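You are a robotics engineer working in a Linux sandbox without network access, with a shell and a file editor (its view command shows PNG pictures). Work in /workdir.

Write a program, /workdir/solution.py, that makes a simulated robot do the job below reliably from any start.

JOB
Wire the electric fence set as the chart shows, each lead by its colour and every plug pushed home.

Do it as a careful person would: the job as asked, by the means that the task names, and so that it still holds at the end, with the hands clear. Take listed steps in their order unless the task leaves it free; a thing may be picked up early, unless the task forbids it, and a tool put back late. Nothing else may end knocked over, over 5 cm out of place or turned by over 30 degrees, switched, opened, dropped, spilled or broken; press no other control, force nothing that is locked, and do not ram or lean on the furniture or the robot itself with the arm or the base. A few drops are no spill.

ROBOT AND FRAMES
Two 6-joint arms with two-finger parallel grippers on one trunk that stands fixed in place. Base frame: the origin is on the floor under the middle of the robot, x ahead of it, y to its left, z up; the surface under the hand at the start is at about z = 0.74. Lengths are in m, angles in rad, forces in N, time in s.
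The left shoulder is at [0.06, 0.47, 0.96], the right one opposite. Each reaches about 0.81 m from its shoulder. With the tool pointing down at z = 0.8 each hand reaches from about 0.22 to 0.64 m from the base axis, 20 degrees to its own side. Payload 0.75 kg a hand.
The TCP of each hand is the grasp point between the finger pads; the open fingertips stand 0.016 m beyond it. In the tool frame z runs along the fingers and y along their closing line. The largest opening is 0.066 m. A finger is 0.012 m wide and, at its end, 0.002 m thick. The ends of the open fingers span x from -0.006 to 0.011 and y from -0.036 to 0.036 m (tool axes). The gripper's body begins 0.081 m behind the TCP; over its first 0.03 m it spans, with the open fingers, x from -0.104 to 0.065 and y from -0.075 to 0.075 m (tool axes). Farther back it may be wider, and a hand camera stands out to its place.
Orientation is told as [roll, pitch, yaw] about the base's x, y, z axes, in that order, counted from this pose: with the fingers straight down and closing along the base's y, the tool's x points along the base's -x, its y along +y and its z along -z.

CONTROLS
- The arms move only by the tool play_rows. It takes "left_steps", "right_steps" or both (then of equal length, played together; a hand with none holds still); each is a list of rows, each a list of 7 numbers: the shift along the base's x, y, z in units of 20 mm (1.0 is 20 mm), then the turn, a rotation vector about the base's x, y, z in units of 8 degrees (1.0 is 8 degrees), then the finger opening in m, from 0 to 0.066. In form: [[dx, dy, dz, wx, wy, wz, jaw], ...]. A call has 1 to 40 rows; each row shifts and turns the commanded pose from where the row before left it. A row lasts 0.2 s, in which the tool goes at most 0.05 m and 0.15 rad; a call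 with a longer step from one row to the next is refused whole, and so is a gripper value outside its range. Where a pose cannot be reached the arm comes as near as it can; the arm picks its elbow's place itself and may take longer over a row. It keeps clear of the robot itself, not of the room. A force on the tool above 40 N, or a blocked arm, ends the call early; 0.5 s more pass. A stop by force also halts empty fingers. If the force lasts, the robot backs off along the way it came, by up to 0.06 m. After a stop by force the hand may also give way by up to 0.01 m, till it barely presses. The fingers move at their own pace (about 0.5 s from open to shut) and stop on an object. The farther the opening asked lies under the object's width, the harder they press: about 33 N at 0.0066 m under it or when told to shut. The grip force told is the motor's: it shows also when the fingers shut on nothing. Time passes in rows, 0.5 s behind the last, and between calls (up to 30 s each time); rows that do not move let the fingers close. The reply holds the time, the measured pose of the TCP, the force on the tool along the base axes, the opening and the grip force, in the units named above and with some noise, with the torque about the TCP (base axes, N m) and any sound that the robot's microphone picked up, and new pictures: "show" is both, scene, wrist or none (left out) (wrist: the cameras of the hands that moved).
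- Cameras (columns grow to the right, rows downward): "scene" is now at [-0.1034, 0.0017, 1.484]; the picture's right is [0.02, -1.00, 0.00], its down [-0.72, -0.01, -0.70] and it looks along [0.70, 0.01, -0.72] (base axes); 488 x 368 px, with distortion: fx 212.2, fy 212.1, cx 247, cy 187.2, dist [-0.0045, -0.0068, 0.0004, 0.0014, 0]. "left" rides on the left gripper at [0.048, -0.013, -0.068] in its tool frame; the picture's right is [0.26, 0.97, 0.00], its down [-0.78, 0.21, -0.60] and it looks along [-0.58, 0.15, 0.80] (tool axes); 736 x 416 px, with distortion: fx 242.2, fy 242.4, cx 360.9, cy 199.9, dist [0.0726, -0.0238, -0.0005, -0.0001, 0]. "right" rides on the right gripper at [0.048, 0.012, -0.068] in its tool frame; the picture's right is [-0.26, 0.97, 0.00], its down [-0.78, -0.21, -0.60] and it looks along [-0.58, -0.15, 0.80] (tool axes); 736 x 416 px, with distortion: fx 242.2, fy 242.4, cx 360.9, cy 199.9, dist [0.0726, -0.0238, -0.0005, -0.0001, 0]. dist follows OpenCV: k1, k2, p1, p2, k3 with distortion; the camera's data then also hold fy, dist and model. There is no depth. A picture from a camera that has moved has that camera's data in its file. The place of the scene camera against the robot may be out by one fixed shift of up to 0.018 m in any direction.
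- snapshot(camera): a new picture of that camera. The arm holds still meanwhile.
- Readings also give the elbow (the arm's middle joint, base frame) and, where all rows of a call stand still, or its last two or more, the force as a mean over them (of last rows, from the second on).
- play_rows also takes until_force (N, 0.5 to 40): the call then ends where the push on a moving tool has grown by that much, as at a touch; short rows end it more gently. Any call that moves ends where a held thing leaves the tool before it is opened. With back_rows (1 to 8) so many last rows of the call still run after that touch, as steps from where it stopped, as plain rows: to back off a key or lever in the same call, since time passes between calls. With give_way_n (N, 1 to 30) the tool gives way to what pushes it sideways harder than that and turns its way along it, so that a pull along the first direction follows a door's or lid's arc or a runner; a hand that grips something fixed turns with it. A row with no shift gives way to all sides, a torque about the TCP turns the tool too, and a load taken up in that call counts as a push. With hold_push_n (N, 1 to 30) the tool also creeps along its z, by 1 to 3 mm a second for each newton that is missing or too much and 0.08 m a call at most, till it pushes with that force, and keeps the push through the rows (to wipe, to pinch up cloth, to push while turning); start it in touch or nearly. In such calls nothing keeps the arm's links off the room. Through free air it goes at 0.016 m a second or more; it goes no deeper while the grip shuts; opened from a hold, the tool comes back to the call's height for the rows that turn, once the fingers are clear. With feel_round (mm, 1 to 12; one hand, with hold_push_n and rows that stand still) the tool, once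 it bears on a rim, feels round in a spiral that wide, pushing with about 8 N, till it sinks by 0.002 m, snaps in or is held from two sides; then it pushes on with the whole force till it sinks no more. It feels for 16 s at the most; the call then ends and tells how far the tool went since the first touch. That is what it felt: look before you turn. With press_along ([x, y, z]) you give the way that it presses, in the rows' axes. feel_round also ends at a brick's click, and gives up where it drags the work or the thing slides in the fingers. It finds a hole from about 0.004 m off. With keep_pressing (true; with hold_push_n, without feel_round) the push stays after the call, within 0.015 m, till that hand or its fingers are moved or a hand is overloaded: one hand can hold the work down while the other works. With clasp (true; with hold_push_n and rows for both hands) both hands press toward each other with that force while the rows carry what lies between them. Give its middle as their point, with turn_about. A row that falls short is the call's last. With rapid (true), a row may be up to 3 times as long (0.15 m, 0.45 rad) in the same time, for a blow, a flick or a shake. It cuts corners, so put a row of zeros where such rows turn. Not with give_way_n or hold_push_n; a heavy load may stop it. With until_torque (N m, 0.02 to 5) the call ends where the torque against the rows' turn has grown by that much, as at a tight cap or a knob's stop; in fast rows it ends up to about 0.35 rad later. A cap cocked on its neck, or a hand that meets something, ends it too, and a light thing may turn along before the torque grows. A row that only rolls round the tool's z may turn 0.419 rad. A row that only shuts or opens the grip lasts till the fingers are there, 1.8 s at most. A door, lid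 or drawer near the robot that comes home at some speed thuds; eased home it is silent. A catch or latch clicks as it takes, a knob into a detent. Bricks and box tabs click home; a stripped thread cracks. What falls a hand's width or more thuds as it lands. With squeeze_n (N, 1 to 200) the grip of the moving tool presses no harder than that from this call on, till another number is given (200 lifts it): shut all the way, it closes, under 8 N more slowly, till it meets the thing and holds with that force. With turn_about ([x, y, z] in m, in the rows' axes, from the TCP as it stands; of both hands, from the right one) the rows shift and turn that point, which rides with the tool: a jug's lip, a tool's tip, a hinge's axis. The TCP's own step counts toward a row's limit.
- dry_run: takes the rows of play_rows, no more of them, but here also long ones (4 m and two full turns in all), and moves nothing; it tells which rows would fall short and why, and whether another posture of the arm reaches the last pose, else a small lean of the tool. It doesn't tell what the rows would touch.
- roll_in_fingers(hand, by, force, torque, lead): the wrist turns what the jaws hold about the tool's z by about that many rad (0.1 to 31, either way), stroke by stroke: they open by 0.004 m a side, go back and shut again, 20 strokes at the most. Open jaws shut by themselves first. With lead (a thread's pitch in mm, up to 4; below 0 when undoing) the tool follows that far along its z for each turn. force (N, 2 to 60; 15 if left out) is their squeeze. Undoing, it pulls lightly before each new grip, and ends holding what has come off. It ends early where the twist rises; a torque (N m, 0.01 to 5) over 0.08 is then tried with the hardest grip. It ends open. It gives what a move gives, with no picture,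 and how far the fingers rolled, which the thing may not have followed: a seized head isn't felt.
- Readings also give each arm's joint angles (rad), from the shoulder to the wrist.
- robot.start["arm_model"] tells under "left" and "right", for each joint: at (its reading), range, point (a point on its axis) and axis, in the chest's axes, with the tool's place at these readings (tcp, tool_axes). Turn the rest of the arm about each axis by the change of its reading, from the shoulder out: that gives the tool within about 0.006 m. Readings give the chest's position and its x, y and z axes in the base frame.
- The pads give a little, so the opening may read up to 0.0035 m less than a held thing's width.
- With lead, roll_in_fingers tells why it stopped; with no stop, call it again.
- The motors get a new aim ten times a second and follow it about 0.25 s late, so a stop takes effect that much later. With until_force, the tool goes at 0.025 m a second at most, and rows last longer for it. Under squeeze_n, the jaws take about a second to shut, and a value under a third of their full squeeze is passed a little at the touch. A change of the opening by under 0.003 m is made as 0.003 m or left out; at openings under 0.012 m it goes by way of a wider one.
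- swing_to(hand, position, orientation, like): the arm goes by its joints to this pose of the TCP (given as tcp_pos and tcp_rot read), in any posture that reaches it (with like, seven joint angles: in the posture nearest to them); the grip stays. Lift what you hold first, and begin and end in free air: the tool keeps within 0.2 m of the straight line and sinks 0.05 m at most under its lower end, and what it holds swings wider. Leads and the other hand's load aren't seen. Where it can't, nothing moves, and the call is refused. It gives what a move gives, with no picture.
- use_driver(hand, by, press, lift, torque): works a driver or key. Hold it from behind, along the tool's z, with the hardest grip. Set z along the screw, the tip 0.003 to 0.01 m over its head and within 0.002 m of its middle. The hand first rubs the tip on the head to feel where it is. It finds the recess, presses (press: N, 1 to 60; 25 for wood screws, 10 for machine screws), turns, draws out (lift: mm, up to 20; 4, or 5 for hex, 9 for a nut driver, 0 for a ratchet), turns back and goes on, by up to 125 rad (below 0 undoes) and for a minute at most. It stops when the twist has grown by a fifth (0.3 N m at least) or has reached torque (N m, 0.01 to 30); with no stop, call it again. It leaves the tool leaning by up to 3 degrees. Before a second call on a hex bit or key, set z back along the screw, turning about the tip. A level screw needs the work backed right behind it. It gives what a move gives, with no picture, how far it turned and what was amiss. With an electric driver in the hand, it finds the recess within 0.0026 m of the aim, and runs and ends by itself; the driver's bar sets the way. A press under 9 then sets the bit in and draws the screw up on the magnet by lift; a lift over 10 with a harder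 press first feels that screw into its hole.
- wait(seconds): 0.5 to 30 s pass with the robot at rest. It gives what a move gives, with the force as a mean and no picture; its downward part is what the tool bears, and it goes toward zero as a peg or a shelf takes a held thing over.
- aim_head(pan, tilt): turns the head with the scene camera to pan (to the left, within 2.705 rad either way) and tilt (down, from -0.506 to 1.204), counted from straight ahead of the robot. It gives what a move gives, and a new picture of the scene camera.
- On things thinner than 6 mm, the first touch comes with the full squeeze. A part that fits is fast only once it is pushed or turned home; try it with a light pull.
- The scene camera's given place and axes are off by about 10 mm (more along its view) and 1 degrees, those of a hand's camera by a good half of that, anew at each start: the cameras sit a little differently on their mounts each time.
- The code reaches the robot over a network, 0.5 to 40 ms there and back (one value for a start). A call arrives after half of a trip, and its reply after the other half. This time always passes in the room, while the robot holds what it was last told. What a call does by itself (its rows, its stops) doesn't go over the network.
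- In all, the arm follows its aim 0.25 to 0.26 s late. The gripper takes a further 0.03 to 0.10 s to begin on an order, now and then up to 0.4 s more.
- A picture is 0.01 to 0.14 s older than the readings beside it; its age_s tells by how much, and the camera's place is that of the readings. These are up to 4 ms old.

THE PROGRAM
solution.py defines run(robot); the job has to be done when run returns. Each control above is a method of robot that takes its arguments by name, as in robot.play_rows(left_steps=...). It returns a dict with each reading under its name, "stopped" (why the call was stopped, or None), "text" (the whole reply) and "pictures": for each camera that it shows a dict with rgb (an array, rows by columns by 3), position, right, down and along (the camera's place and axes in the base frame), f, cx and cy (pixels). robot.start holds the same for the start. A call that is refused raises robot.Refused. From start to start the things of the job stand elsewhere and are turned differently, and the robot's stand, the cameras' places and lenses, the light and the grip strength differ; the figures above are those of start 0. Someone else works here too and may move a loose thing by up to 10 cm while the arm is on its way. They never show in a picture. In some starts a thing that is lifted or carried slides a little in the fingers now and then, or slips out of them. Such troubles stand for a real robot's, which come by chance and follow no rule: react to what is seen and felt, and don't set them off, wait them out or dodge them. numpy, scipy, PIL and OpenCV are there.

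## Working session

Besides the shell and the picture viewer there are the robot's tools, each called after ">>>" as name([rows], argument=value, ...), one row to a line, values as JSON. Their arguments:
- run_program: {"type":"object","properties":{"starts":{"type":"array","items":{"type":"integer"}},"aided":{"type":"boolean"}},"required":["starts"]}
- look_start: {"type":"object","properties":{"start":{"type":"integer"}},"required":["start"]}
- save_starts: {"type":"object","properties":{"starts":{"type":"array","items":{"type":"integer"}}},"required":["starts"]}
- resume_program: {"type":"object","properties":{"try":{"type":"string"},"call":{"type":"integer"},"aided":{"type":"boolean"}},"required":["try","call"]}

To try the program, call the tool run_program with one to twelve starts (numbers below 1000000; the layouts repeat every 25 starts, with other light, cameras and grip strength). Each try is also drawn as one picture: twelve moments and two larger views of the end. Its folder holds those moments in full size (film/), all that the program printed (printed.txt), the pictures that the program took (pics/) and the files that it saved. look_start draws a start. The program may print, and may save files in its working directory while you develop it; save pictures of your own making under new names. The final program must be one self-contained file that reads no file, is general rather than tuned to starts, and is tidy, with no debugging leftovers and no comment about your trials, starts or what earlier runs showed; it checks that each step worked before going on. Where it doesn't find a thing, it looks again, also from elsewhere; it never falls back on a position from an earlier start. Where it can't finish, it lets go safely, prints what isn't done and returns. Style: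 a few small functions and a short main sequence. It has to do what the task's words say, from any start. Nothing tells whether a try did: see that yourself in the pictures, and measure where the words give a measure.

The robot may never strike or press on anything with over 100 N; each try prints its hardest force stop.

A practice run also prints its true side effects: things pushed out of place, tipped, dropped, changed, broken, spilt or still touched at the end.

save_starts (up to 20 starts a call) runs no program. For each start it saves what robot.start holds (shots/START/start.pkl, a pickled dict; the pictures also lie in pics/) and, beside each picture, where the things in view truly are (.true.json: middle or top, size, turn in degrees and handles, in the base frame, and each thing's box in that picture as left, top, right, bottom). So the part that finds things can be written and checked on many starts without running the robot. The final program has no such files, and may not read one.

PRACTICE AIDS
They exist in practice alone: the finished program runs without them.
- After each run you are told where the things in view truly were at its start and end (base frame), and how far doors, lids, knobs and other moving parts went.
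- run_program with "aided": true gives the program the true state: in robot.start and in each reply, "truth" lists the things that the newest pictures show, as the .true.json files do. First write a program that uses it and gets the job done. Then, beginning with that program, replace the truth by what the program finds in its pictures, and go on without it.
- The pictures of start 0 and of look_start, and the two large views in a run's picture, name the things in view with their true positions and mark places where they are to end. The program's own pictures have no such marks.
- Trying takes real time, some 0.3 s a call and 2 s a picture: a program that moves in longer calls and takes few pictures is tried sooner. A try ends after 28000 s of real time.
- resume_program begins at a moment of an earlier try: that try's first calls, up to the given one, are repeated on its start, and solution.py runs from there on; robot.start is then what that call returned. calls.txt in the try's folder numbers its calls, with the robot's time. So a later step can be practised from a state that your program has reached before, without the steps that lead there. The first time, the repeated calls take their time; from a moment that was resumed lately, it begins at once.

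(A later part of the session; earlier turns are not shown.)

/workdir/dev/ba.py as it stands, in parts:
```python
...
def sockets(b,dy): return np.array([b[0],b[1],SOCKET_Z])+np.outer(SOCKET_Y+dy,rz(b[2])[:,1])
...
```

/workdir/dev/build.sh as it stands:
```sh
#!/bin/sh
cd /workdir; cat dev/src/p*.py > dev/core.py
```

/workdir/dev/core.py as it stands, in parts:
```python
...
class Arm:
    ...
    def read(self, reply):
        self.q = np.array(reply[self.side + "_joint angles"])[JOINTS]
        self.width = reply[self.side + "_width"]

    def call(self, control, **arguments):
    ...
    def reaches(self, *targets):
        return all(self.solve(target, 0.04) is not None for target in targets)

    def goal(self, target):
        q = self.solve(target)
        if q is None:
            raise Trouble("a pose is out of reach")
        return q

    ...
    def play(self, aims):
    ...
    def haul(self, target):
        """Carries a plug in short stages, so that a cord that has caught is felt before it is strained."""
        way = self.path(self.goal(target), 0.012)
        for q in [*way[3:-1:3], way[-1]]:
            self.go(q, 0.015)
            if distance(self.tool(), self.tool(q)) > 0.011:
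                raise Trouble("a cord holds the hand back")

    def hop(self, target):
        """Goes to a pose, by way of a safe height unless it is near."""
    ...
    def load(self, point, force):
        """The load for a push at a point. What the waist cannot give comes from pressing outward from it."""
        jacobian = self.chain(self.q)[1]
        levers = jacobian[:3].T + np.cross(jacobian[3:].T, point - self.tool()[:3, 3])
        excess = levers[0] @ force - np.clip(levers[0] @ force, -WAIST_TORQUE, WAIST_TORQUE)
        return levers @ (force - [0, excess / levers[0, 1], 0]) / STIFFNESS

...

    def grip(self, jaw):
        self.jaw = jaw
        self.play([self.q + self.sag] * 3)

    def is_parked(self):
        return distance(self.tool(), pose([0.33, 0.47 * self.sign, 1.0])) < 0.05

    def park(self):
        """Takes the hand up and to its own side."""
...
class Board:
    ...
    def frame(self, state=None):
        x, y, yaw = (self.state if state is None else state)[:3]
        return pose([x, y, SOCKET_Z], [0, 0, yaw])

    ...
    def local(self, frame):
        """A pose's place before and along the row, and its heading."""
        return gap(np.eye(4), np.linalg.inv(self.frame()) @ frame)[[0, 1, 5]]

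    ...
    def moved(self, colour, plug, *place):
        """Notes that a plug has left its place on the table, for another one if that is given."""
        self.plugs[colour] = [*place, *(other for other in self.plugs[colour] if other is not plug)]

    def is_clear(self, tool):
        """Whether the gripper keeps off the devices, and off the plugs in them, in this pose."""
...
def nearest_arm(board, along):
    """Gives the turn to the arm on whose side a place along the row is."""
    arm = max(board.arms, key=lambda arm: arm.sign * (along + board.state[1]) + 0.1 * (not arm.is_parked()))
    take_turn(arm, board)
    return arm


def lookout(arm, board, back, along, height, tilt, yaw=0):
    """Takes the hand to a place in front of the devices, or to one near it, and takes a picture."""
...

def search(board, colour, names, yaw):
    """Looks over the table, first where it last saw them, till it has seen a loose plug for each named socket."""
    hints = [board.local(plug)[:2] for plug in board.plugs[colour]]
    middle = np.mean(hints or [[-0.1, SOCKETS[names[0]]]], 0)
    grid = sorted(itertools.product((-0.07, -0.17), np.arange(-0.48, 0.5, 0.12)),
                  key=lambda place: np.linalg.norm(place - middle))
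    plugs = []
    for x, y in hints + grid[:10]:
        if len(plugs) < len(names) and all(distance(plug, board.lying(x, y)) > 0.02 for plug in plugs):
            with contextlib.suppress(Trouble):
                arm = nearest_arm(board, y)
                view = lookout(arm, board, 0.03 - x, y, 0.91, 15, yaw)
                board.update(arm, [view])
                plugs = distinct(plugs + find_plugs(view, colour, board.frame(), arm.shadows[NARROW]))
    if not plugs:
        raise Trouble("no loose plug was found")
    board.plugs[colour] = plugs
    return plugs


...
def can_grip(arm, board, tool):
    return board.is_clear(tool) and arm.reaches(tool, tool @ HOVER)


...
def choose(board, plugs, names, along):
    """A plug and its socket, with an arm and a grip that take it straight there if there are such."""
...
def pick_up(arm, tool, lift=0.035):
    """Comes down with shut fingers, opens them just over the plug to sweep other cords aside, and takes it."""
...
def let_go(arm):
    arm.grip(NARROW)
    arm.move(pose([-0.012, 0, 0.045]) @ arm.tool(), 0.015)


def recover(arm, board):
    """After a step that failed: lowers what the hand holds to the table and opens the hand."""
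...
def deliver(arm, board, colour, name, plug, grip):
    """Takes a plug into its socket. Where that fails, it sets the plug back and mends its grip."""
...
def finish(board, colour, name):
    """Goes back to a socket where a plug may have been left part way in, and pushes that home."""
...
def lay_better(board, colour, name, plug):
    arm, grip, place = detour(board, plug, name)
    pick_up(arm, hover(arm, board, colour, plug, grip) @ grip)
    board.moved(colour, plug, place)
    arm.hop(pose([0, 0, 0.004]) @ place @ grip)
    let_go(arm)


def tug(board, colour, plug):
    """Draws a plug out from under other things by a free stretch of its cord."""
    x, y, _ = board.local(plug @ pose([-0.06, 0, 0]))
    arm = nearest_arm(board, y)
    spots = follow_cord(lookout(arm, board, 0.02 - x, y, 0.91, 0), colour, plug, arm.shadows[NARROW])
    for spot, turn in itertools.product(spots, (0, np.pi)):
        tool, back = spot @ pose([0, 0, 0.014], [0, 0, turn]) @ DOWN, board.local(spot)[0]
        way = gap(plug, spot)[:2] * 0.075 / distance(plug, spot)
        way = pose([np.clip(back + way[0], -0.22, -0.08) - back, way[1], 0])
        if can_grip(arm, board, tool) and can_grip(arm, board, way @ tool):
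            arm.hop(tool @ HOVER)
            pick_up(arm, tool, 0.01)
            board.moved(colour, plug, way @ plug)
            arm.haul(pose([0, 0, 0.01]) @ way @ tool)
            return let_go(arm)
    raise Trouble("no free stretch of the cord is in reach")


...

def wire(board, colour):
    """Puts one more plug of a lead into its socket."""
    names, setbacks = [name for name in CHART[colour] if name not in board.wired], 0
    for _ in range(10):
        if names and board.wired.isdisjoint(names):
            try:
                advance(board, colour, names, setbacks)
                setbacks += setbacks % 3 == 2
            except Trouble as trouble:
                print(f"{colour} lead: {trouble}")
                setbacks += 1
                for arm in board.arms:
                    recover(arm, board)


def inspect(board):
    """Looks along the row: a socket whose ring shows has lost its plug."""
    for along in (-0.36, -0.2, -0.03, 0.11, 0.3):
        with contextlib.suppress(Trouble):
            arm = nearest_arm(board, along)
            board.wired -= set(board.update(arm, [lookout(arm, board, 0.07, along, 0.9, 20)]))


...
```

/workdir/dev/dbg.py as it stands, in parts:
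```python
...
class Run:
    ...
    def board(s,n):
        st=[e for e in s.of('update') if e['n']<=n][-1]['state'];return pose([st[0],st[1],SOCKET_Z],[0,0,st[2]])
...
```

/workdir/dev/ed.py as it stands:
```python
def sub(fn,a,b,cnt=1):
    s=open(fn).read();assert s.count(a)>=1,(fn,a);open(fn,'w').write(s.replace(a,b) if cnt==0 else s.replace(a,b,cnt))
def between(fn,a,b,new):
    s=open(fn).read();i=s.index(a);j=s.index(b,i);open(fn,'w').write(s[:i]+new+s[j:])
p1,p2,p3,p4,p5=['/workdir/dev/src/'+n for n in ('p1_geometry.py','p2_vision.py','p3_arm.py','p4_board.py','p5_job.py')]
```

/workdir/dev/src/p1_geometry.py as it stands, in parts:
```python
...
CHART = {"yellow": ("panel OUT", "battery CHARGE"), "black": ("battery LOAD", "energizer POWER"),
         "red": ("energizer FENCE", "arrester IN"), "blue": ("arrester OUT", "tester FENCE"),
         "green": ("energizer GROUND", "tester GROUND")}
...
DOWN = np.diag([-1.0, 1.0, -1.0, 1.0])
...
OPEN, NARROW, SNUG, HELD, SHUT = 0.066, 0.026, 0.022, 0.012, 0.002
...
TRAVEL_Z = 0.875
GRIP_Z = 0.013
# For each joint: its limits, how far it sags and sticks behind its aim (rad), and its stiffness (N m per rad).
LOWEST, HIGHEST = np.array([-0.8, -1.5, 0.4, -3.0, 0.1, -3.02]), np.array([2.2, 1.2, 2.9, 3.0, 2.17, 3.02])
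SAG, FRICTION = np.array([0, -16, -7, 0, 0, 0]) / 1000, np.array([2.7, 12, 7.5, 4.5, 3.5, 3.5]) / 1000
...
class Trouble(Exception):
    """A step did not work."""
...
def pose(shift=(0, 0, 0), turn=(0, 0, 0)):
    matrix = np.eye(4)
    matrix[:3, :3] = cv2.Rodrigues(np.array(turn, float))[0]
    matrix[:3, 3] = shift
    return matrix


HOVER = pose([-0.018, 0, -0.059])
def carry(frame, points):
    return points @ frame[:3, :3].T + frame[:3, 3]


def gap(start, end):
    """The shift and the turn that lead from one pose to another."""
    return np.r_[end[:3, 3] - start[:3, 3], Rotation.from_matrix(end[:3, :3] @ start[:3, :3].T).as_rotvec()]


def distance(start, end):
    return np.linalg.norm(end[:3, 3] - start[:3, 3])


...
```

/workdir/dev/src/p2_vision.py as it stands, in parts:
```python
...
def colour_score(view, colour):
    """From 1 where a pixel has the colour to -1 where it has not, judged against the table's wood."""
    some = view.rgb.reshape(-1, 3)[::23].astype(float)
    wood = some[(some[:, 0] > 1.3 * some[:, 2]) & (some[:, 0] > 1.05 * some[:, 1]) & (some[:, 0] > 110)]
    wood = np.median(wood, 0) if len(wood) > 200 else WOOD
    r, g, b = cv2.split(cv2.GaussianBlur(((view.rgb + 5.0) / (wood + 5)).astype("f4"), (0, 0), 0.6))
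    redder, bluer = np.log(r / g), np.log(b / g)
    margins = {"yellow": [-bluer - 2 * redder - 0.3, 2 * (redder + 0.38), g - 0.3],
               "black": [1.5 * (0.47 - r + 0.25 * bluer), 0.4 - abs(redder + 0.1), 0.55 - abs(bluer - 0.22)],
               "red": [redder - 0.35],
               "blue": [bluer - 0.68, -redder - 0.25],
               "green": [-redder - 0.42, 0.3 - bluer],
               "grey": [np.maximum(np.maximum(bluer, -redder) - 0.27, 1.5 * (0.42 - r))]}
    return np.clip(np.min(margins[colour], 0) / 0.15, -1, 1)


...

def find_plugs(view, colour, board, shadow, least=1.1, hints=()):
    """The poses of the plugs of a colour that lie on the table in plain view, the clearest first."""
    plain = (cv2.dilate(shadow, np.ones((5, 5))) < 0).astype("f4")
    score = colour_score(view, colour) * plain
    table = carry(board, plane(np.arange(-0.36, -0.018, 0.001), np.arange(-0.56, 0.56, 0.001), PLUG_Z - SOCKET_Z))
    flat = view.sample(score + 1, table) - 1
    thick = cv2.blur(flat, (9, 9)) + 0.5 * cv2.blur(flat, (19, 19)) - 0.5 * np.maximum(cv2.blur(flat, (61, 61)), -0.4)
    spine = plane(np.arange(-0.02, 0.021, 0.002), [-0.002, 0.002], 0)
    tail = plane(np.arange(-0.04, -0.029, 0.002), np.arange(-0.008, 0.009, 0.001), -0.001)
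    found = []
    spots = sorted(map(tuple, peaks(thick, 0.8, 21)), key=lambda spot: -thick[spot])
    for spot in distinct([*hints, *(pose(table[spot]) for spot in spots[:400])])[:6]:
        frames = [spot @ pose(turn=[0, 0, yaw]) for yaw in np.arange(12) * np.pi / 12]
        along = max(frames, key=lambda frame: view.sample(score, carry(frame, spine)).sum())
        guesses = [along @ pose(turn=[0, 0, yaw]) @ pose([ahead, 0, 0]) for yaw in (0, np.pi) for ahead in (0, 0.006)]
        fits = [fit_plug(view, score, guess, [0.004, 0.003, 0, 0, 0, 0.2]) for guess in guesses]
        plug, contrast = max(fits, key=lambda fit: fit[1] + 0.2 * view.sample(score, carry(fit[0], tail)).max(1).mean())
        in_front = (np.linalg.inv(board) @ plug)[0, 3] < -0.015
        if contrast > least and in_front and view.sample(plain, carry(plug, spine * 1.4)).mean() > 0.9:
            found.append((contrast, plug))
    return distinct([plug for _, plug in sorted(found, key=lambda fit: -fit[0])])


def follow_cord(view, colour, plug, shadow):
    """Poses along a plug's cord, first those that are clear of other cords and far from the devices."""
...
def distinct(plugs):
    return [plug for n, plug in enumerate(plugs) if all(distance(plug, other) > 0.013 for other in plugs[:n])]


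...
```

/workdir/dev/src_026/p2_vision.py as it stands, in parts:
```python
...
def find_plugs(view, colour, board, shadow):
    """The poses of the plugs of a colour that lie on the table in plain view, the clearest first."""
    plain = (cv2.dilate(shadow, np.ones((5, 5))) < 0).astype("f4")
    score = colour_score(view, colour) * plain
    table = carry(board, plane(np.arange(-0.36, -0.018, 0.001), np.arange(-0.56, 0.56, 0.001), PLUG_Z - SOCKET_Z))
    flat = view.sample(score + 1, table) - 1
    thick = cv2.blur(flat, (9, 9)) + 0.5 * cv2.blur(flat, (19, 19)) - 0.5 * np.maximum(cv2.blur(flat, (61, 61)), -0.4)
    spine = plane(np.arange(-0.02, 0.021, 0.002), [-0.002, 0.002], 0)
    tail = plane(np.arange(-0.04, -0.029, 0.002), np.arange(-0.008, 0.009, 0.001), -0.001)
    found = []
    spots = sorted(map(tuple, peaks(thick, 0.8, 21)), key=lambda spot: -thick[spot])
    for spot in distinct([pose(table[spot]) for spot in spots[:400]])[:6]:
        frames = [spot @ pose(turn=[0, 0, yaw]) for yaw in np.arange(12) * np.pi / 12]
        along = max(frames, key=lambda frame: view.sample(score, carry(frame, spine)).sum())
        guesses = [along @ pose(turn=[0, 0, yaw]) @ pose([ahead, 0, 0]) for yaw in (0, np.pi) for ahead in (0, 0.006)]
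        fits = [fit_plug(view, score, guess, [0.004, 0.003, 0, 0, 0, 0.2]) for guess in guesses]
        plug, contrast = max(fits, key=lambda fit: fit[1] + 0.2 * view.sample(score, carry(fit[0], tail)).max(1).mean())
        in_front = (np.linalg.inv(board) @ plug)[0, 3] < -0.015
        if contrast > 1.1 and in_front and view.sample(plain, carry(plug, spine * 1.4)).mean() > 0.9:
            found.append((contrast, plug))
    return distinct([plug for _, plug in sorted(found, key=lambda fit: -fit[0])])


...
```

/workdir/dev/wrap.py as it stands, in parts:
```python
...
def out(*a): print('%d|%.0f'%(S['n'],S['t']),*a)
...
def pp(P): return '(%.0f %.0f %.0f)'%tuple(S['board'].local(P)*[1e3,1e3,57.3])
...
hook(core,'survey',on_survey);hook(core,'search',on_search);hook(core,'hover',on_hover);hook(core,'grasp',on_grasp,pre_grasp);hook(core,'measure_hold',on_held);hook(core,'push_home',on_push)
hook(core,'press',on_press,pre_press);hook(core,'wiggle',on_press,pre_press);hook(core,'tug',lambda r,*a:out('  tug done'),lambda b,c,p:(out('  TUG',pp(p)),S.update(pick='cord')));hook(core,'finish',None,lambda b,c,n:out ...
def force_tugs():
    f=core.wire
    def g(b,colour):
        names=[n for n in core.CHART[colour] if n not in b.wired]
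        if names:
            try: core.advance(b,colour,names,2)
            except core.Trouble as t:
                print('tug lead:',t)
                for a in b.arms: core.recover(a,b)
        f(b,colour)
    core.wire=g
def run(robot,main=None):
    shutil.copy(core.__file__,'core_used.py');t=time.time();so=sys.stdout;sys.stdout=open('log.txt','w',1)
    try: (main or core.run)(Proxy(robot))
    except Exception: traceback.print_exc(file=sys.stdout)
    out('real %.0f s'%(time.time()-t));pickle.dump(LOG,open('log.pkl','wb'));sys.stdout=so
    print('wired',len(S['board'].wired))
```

View /tmp/m.png

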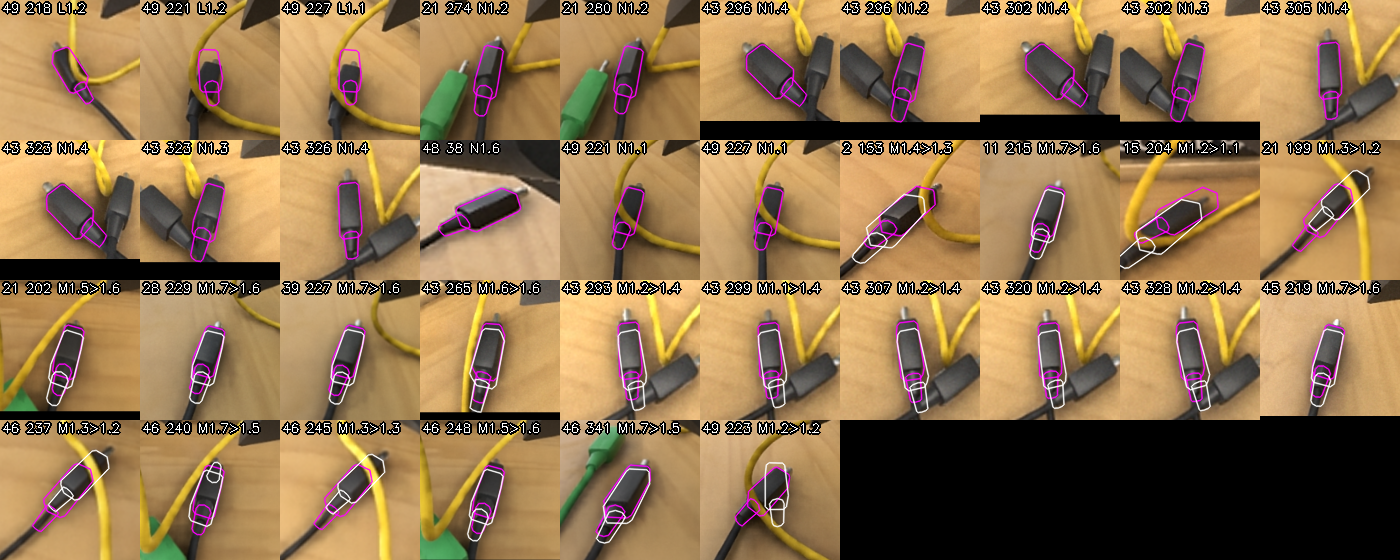

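```bash
cd /workdir/dev; python3 - <<'E'
from ed import *
sub(p2,'least=1.1, hints=()):','least=1.1):')
sub(p2,'distinct([*hints, *(pose(table[spot]) for spot in spots[:400])])[:6]','distinct([pose(table[spot]) for spot in spots[:400]])[:6]')
sub(p2,'''               "black": [1.5 * (0.47 - r + 0.25 * bluer), 0.4 - abs(redder + 0.1), 0.55 - abs(bluer - 0.22)],
''','''               "black": [1.5 * (0.52 - r + 0.25 * bluer), 0.4 - abs(redder + 0.1), 0.55 - abs(bluer - 0.22),
                         np.maximum(bluer - redder - 0.08, 3 * (0.25 - r)).clip(-0.07)],
''')
sub(p1,'''GRIP_Z = 0.013
''','''GRIP_Z = 0.013
TIME_LIMIT = 8000
''')
sub(p3,'''        self.width = reply[self.side + "_width"]
''','''        self.width, self.time = reply[self.side + "_width"], reply["time"]
''')
sub(p3,'''    def grip(self, jaw):
        self.jaw = jaw
        self.play([self.q + self.sag] * 3)
''','''    def grip(self, jaw):
        """Eases off any push, then moves the fingers."""
        aim = self.q + self.sag
        with contextlib.suppress(Trouble):
            self.play([aim])
        self.jaw = jaw
        self.play([aim] * 3)
''')
sub(p5,'def search(board, colour, names, yaw):','def search(board, colour, names, yaw, least):')
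sub(p5,'''find_plugs(view, colour, board.frame(), arm.shadows[NARROW]))
    if not plugs:''','''find_plugs(view, colour, board.frame(), arm.shadows[NARROW], least))
    if not plugs:''')
sub(p5,'''    return board.is_clear(tool) and arm.reaches(tool, tool @ HOVER)
''','''    """Whether the arm gets to a grip, clear of the devices and with its forearm off the trunk."""
    return board.is_clear(tool) and arm.reaches(tool, tool @ HOVER) and arm.goal(tool)[2] < 2.6
''')
between(p5,'def tug(','def inspect(','''def tug(board, colour, plug, lap):
    """Draws a plug out from under other things by a free stretch of its cord, another one in each lap."""
    x, y, _ = board.local(plug @ pose([-0.06, 0, 0]))
    arm = nearest_arm(board, y)
    spots = follow_cord(lookout(arm, board, 0.02 - x, y, 0.91, 0), colour, plug, arm.shadows[NARROW])
    swerve = pose(turn=[0, 0, (0, 0.9, -0.9)[lap % 3]])
    for length, spot, turn in itertools.product((0.075, 0.045), np.roll(spots, -3 * lap, 0), (0, np.pi)):
        tool, back = spot @ pose([0, 0, 0.014], [0, 0, turn]) @ DOWN, board.local(spot)[0]
        way = carry(swerve, gap(plug, spot)[:3]) * length / distance(plug, spot)
        way = pose([np.clip(back + way[0], -0.22, -0.08) - back, way[1], 0])
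        if can_grip(arm, board, tool) and can_grip(arm, board, way @ tool):
            arm.hop(tool @ HOVER)
            pick_up(arm, tool, 0.01)
            board.moved(colour, plug, way @ plug)
            arm.haul(pose([0, 0, 0.01]) @ way @ tool)
            return let_go(arm)
    raise Trouble("no free stretch of the cord is in reach")


def advance(board, colour, names, attempt):
    """Tries to get a plug of a lead into one of the named sockets.

    Attempts go in laps of three, each a little different: two take the plug, the third only frees it."""
    lap, step = divmod(attempt, 3)
    if step < 2 and board.started.intersection(names):
        return finish(board, colour, min(board.started.intersection(names)))
    for _ in range(3):
        plugs = search(board, colour, names, (0, 25, -25)[lap * step % 3], 0.85 if lap and step == 2 else 1.1)
        if lap > 1:
            plugs = [plugs[lap % len(plugs)]]
        plug, name, arm, grip = choose(board, plugs, names, (-0.006, -0.009, -0.006, -0.006, -0.003)[attempt % 5])
        if step == 2:
            return tug(board, colour, plug, lap)
        if grip is not None:
            return deliver(arm, board, colour, name, plug, grip)
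        lay_better(board, colour, name, plug)


def wire(board, colour):
    """Puts the plugs of a lead into their sockets."""
    attempt = 0
    while attempt < 15 and max(arm.time for arm in board.arms) < TIME_LIMIT:
        names = [name for name in CHART[colour] if name not in board.wired]
        if not names:
            break
        try:
            advance(board, colour, names, attempt)
        except Trouble as trouble:
            print(f"{colour} lead: {trouble}")
            for arm in board.arms:
                recover(arm, board)
        attempt = attempt + 1 if board.wired.isdisjoint(names) else 0


''')
sub(p5,'''                wire(board, colour)
                wire(board, colour)
''','''                wire(board, colour)
''')
w='/workdir/dev/wrap.py'
sub(w,"lambda b,c,p:(out('  TUG',pp(p))","lambda b,c,p,lap:(out('  TUG',pp(p),'lap',lap)")
between(w,'def force_tugs():','def run(','''def force_tugs():
    f=core.advance;cnt=[0];done=set()
    def g(b,colour,names,attempt):
        key=(colour,len(names))
        if key not in done:
            done.add(key);cnt[0]+=1
            try: f(b,colour,names,2+3*(1+cnt[0]%4))
            except core.Trouble as t:
                print('tug lead:',t)
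                for a in b.arms: core.recover(a,b)
        return f(b,colour,names,attempt)
    core.advance=g
''')
E
sh build.sh; awk 'length>120 {print FILENAME": "FNR": "length}' src/*.py; python3 -c "
import wrap,pickle
s=pickle.load(open('/workdir/shots/0/start.pkl','rb'));print(s['time'])"; grep -n " 28[5-9] \| 29[0-4] " ../runs/026_start43/calls.txt | head -5; sed -n 1,3p ../runs/026_start43/calls.txt; wc -l ../runs/026_start43/calls.txt
```

```text
0.0
1 1.8 s swing_to
2 3.5 s swing_to
3 4.6 s aim_head
1072 ../runs/026_start43/calls.txt
```

```bash
cd /workdir; ls dev; cat dev/build.sh; wc -l dev/src/* dev/core.py; cat solution.py
```

```text
__pycache__
arm.py
ba.pkl
ba.py
ba2.py
brief.sh
build.sh
calheld.py
core.py
dbg.py
det.pkl
det.py
ed.py
ekf.py
exp1.py
fing.pkl
fingfit.py
geo.py
kin.py
lin.pkl
mont.py
ortho.png
ortho.py
plot.py
r12.pkl
rb.py
replay12.py
ring.py
sfm.pkl
sfm.py
show.py
solution_wrap.py
src
src_015
src_017
src_020
src_021
src_024
src_026
tblack.py
tblack2.py
tfind.py
tfind2.py
theld.py
theld2.py
theld3.py
theld4.py
theld5.py
theld6.py
tik.py
tinsp.py
tips.py
tk.py
tk2.py
tmove.py
tp2.py
tp3.py
tpitch.py
tplan.py
tplug.py
tpush.py
tstat.py
vis.py
wrap.py
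#!/bin/sh
cd /workdir; cat dev/src/p*.py > dev/core.py
   97 dev/src/p1_geometry.py
  173 dev/src/p2_vision.py
  171 dev/src/p3_arm.py
   86 dev/src/p4_board.py
  476 dev/src/p5_job.py
 1003 dev/core.py
 2006 total
import sys;sys.path.insert(0,'/workdir/dev')
from wrap import run
```

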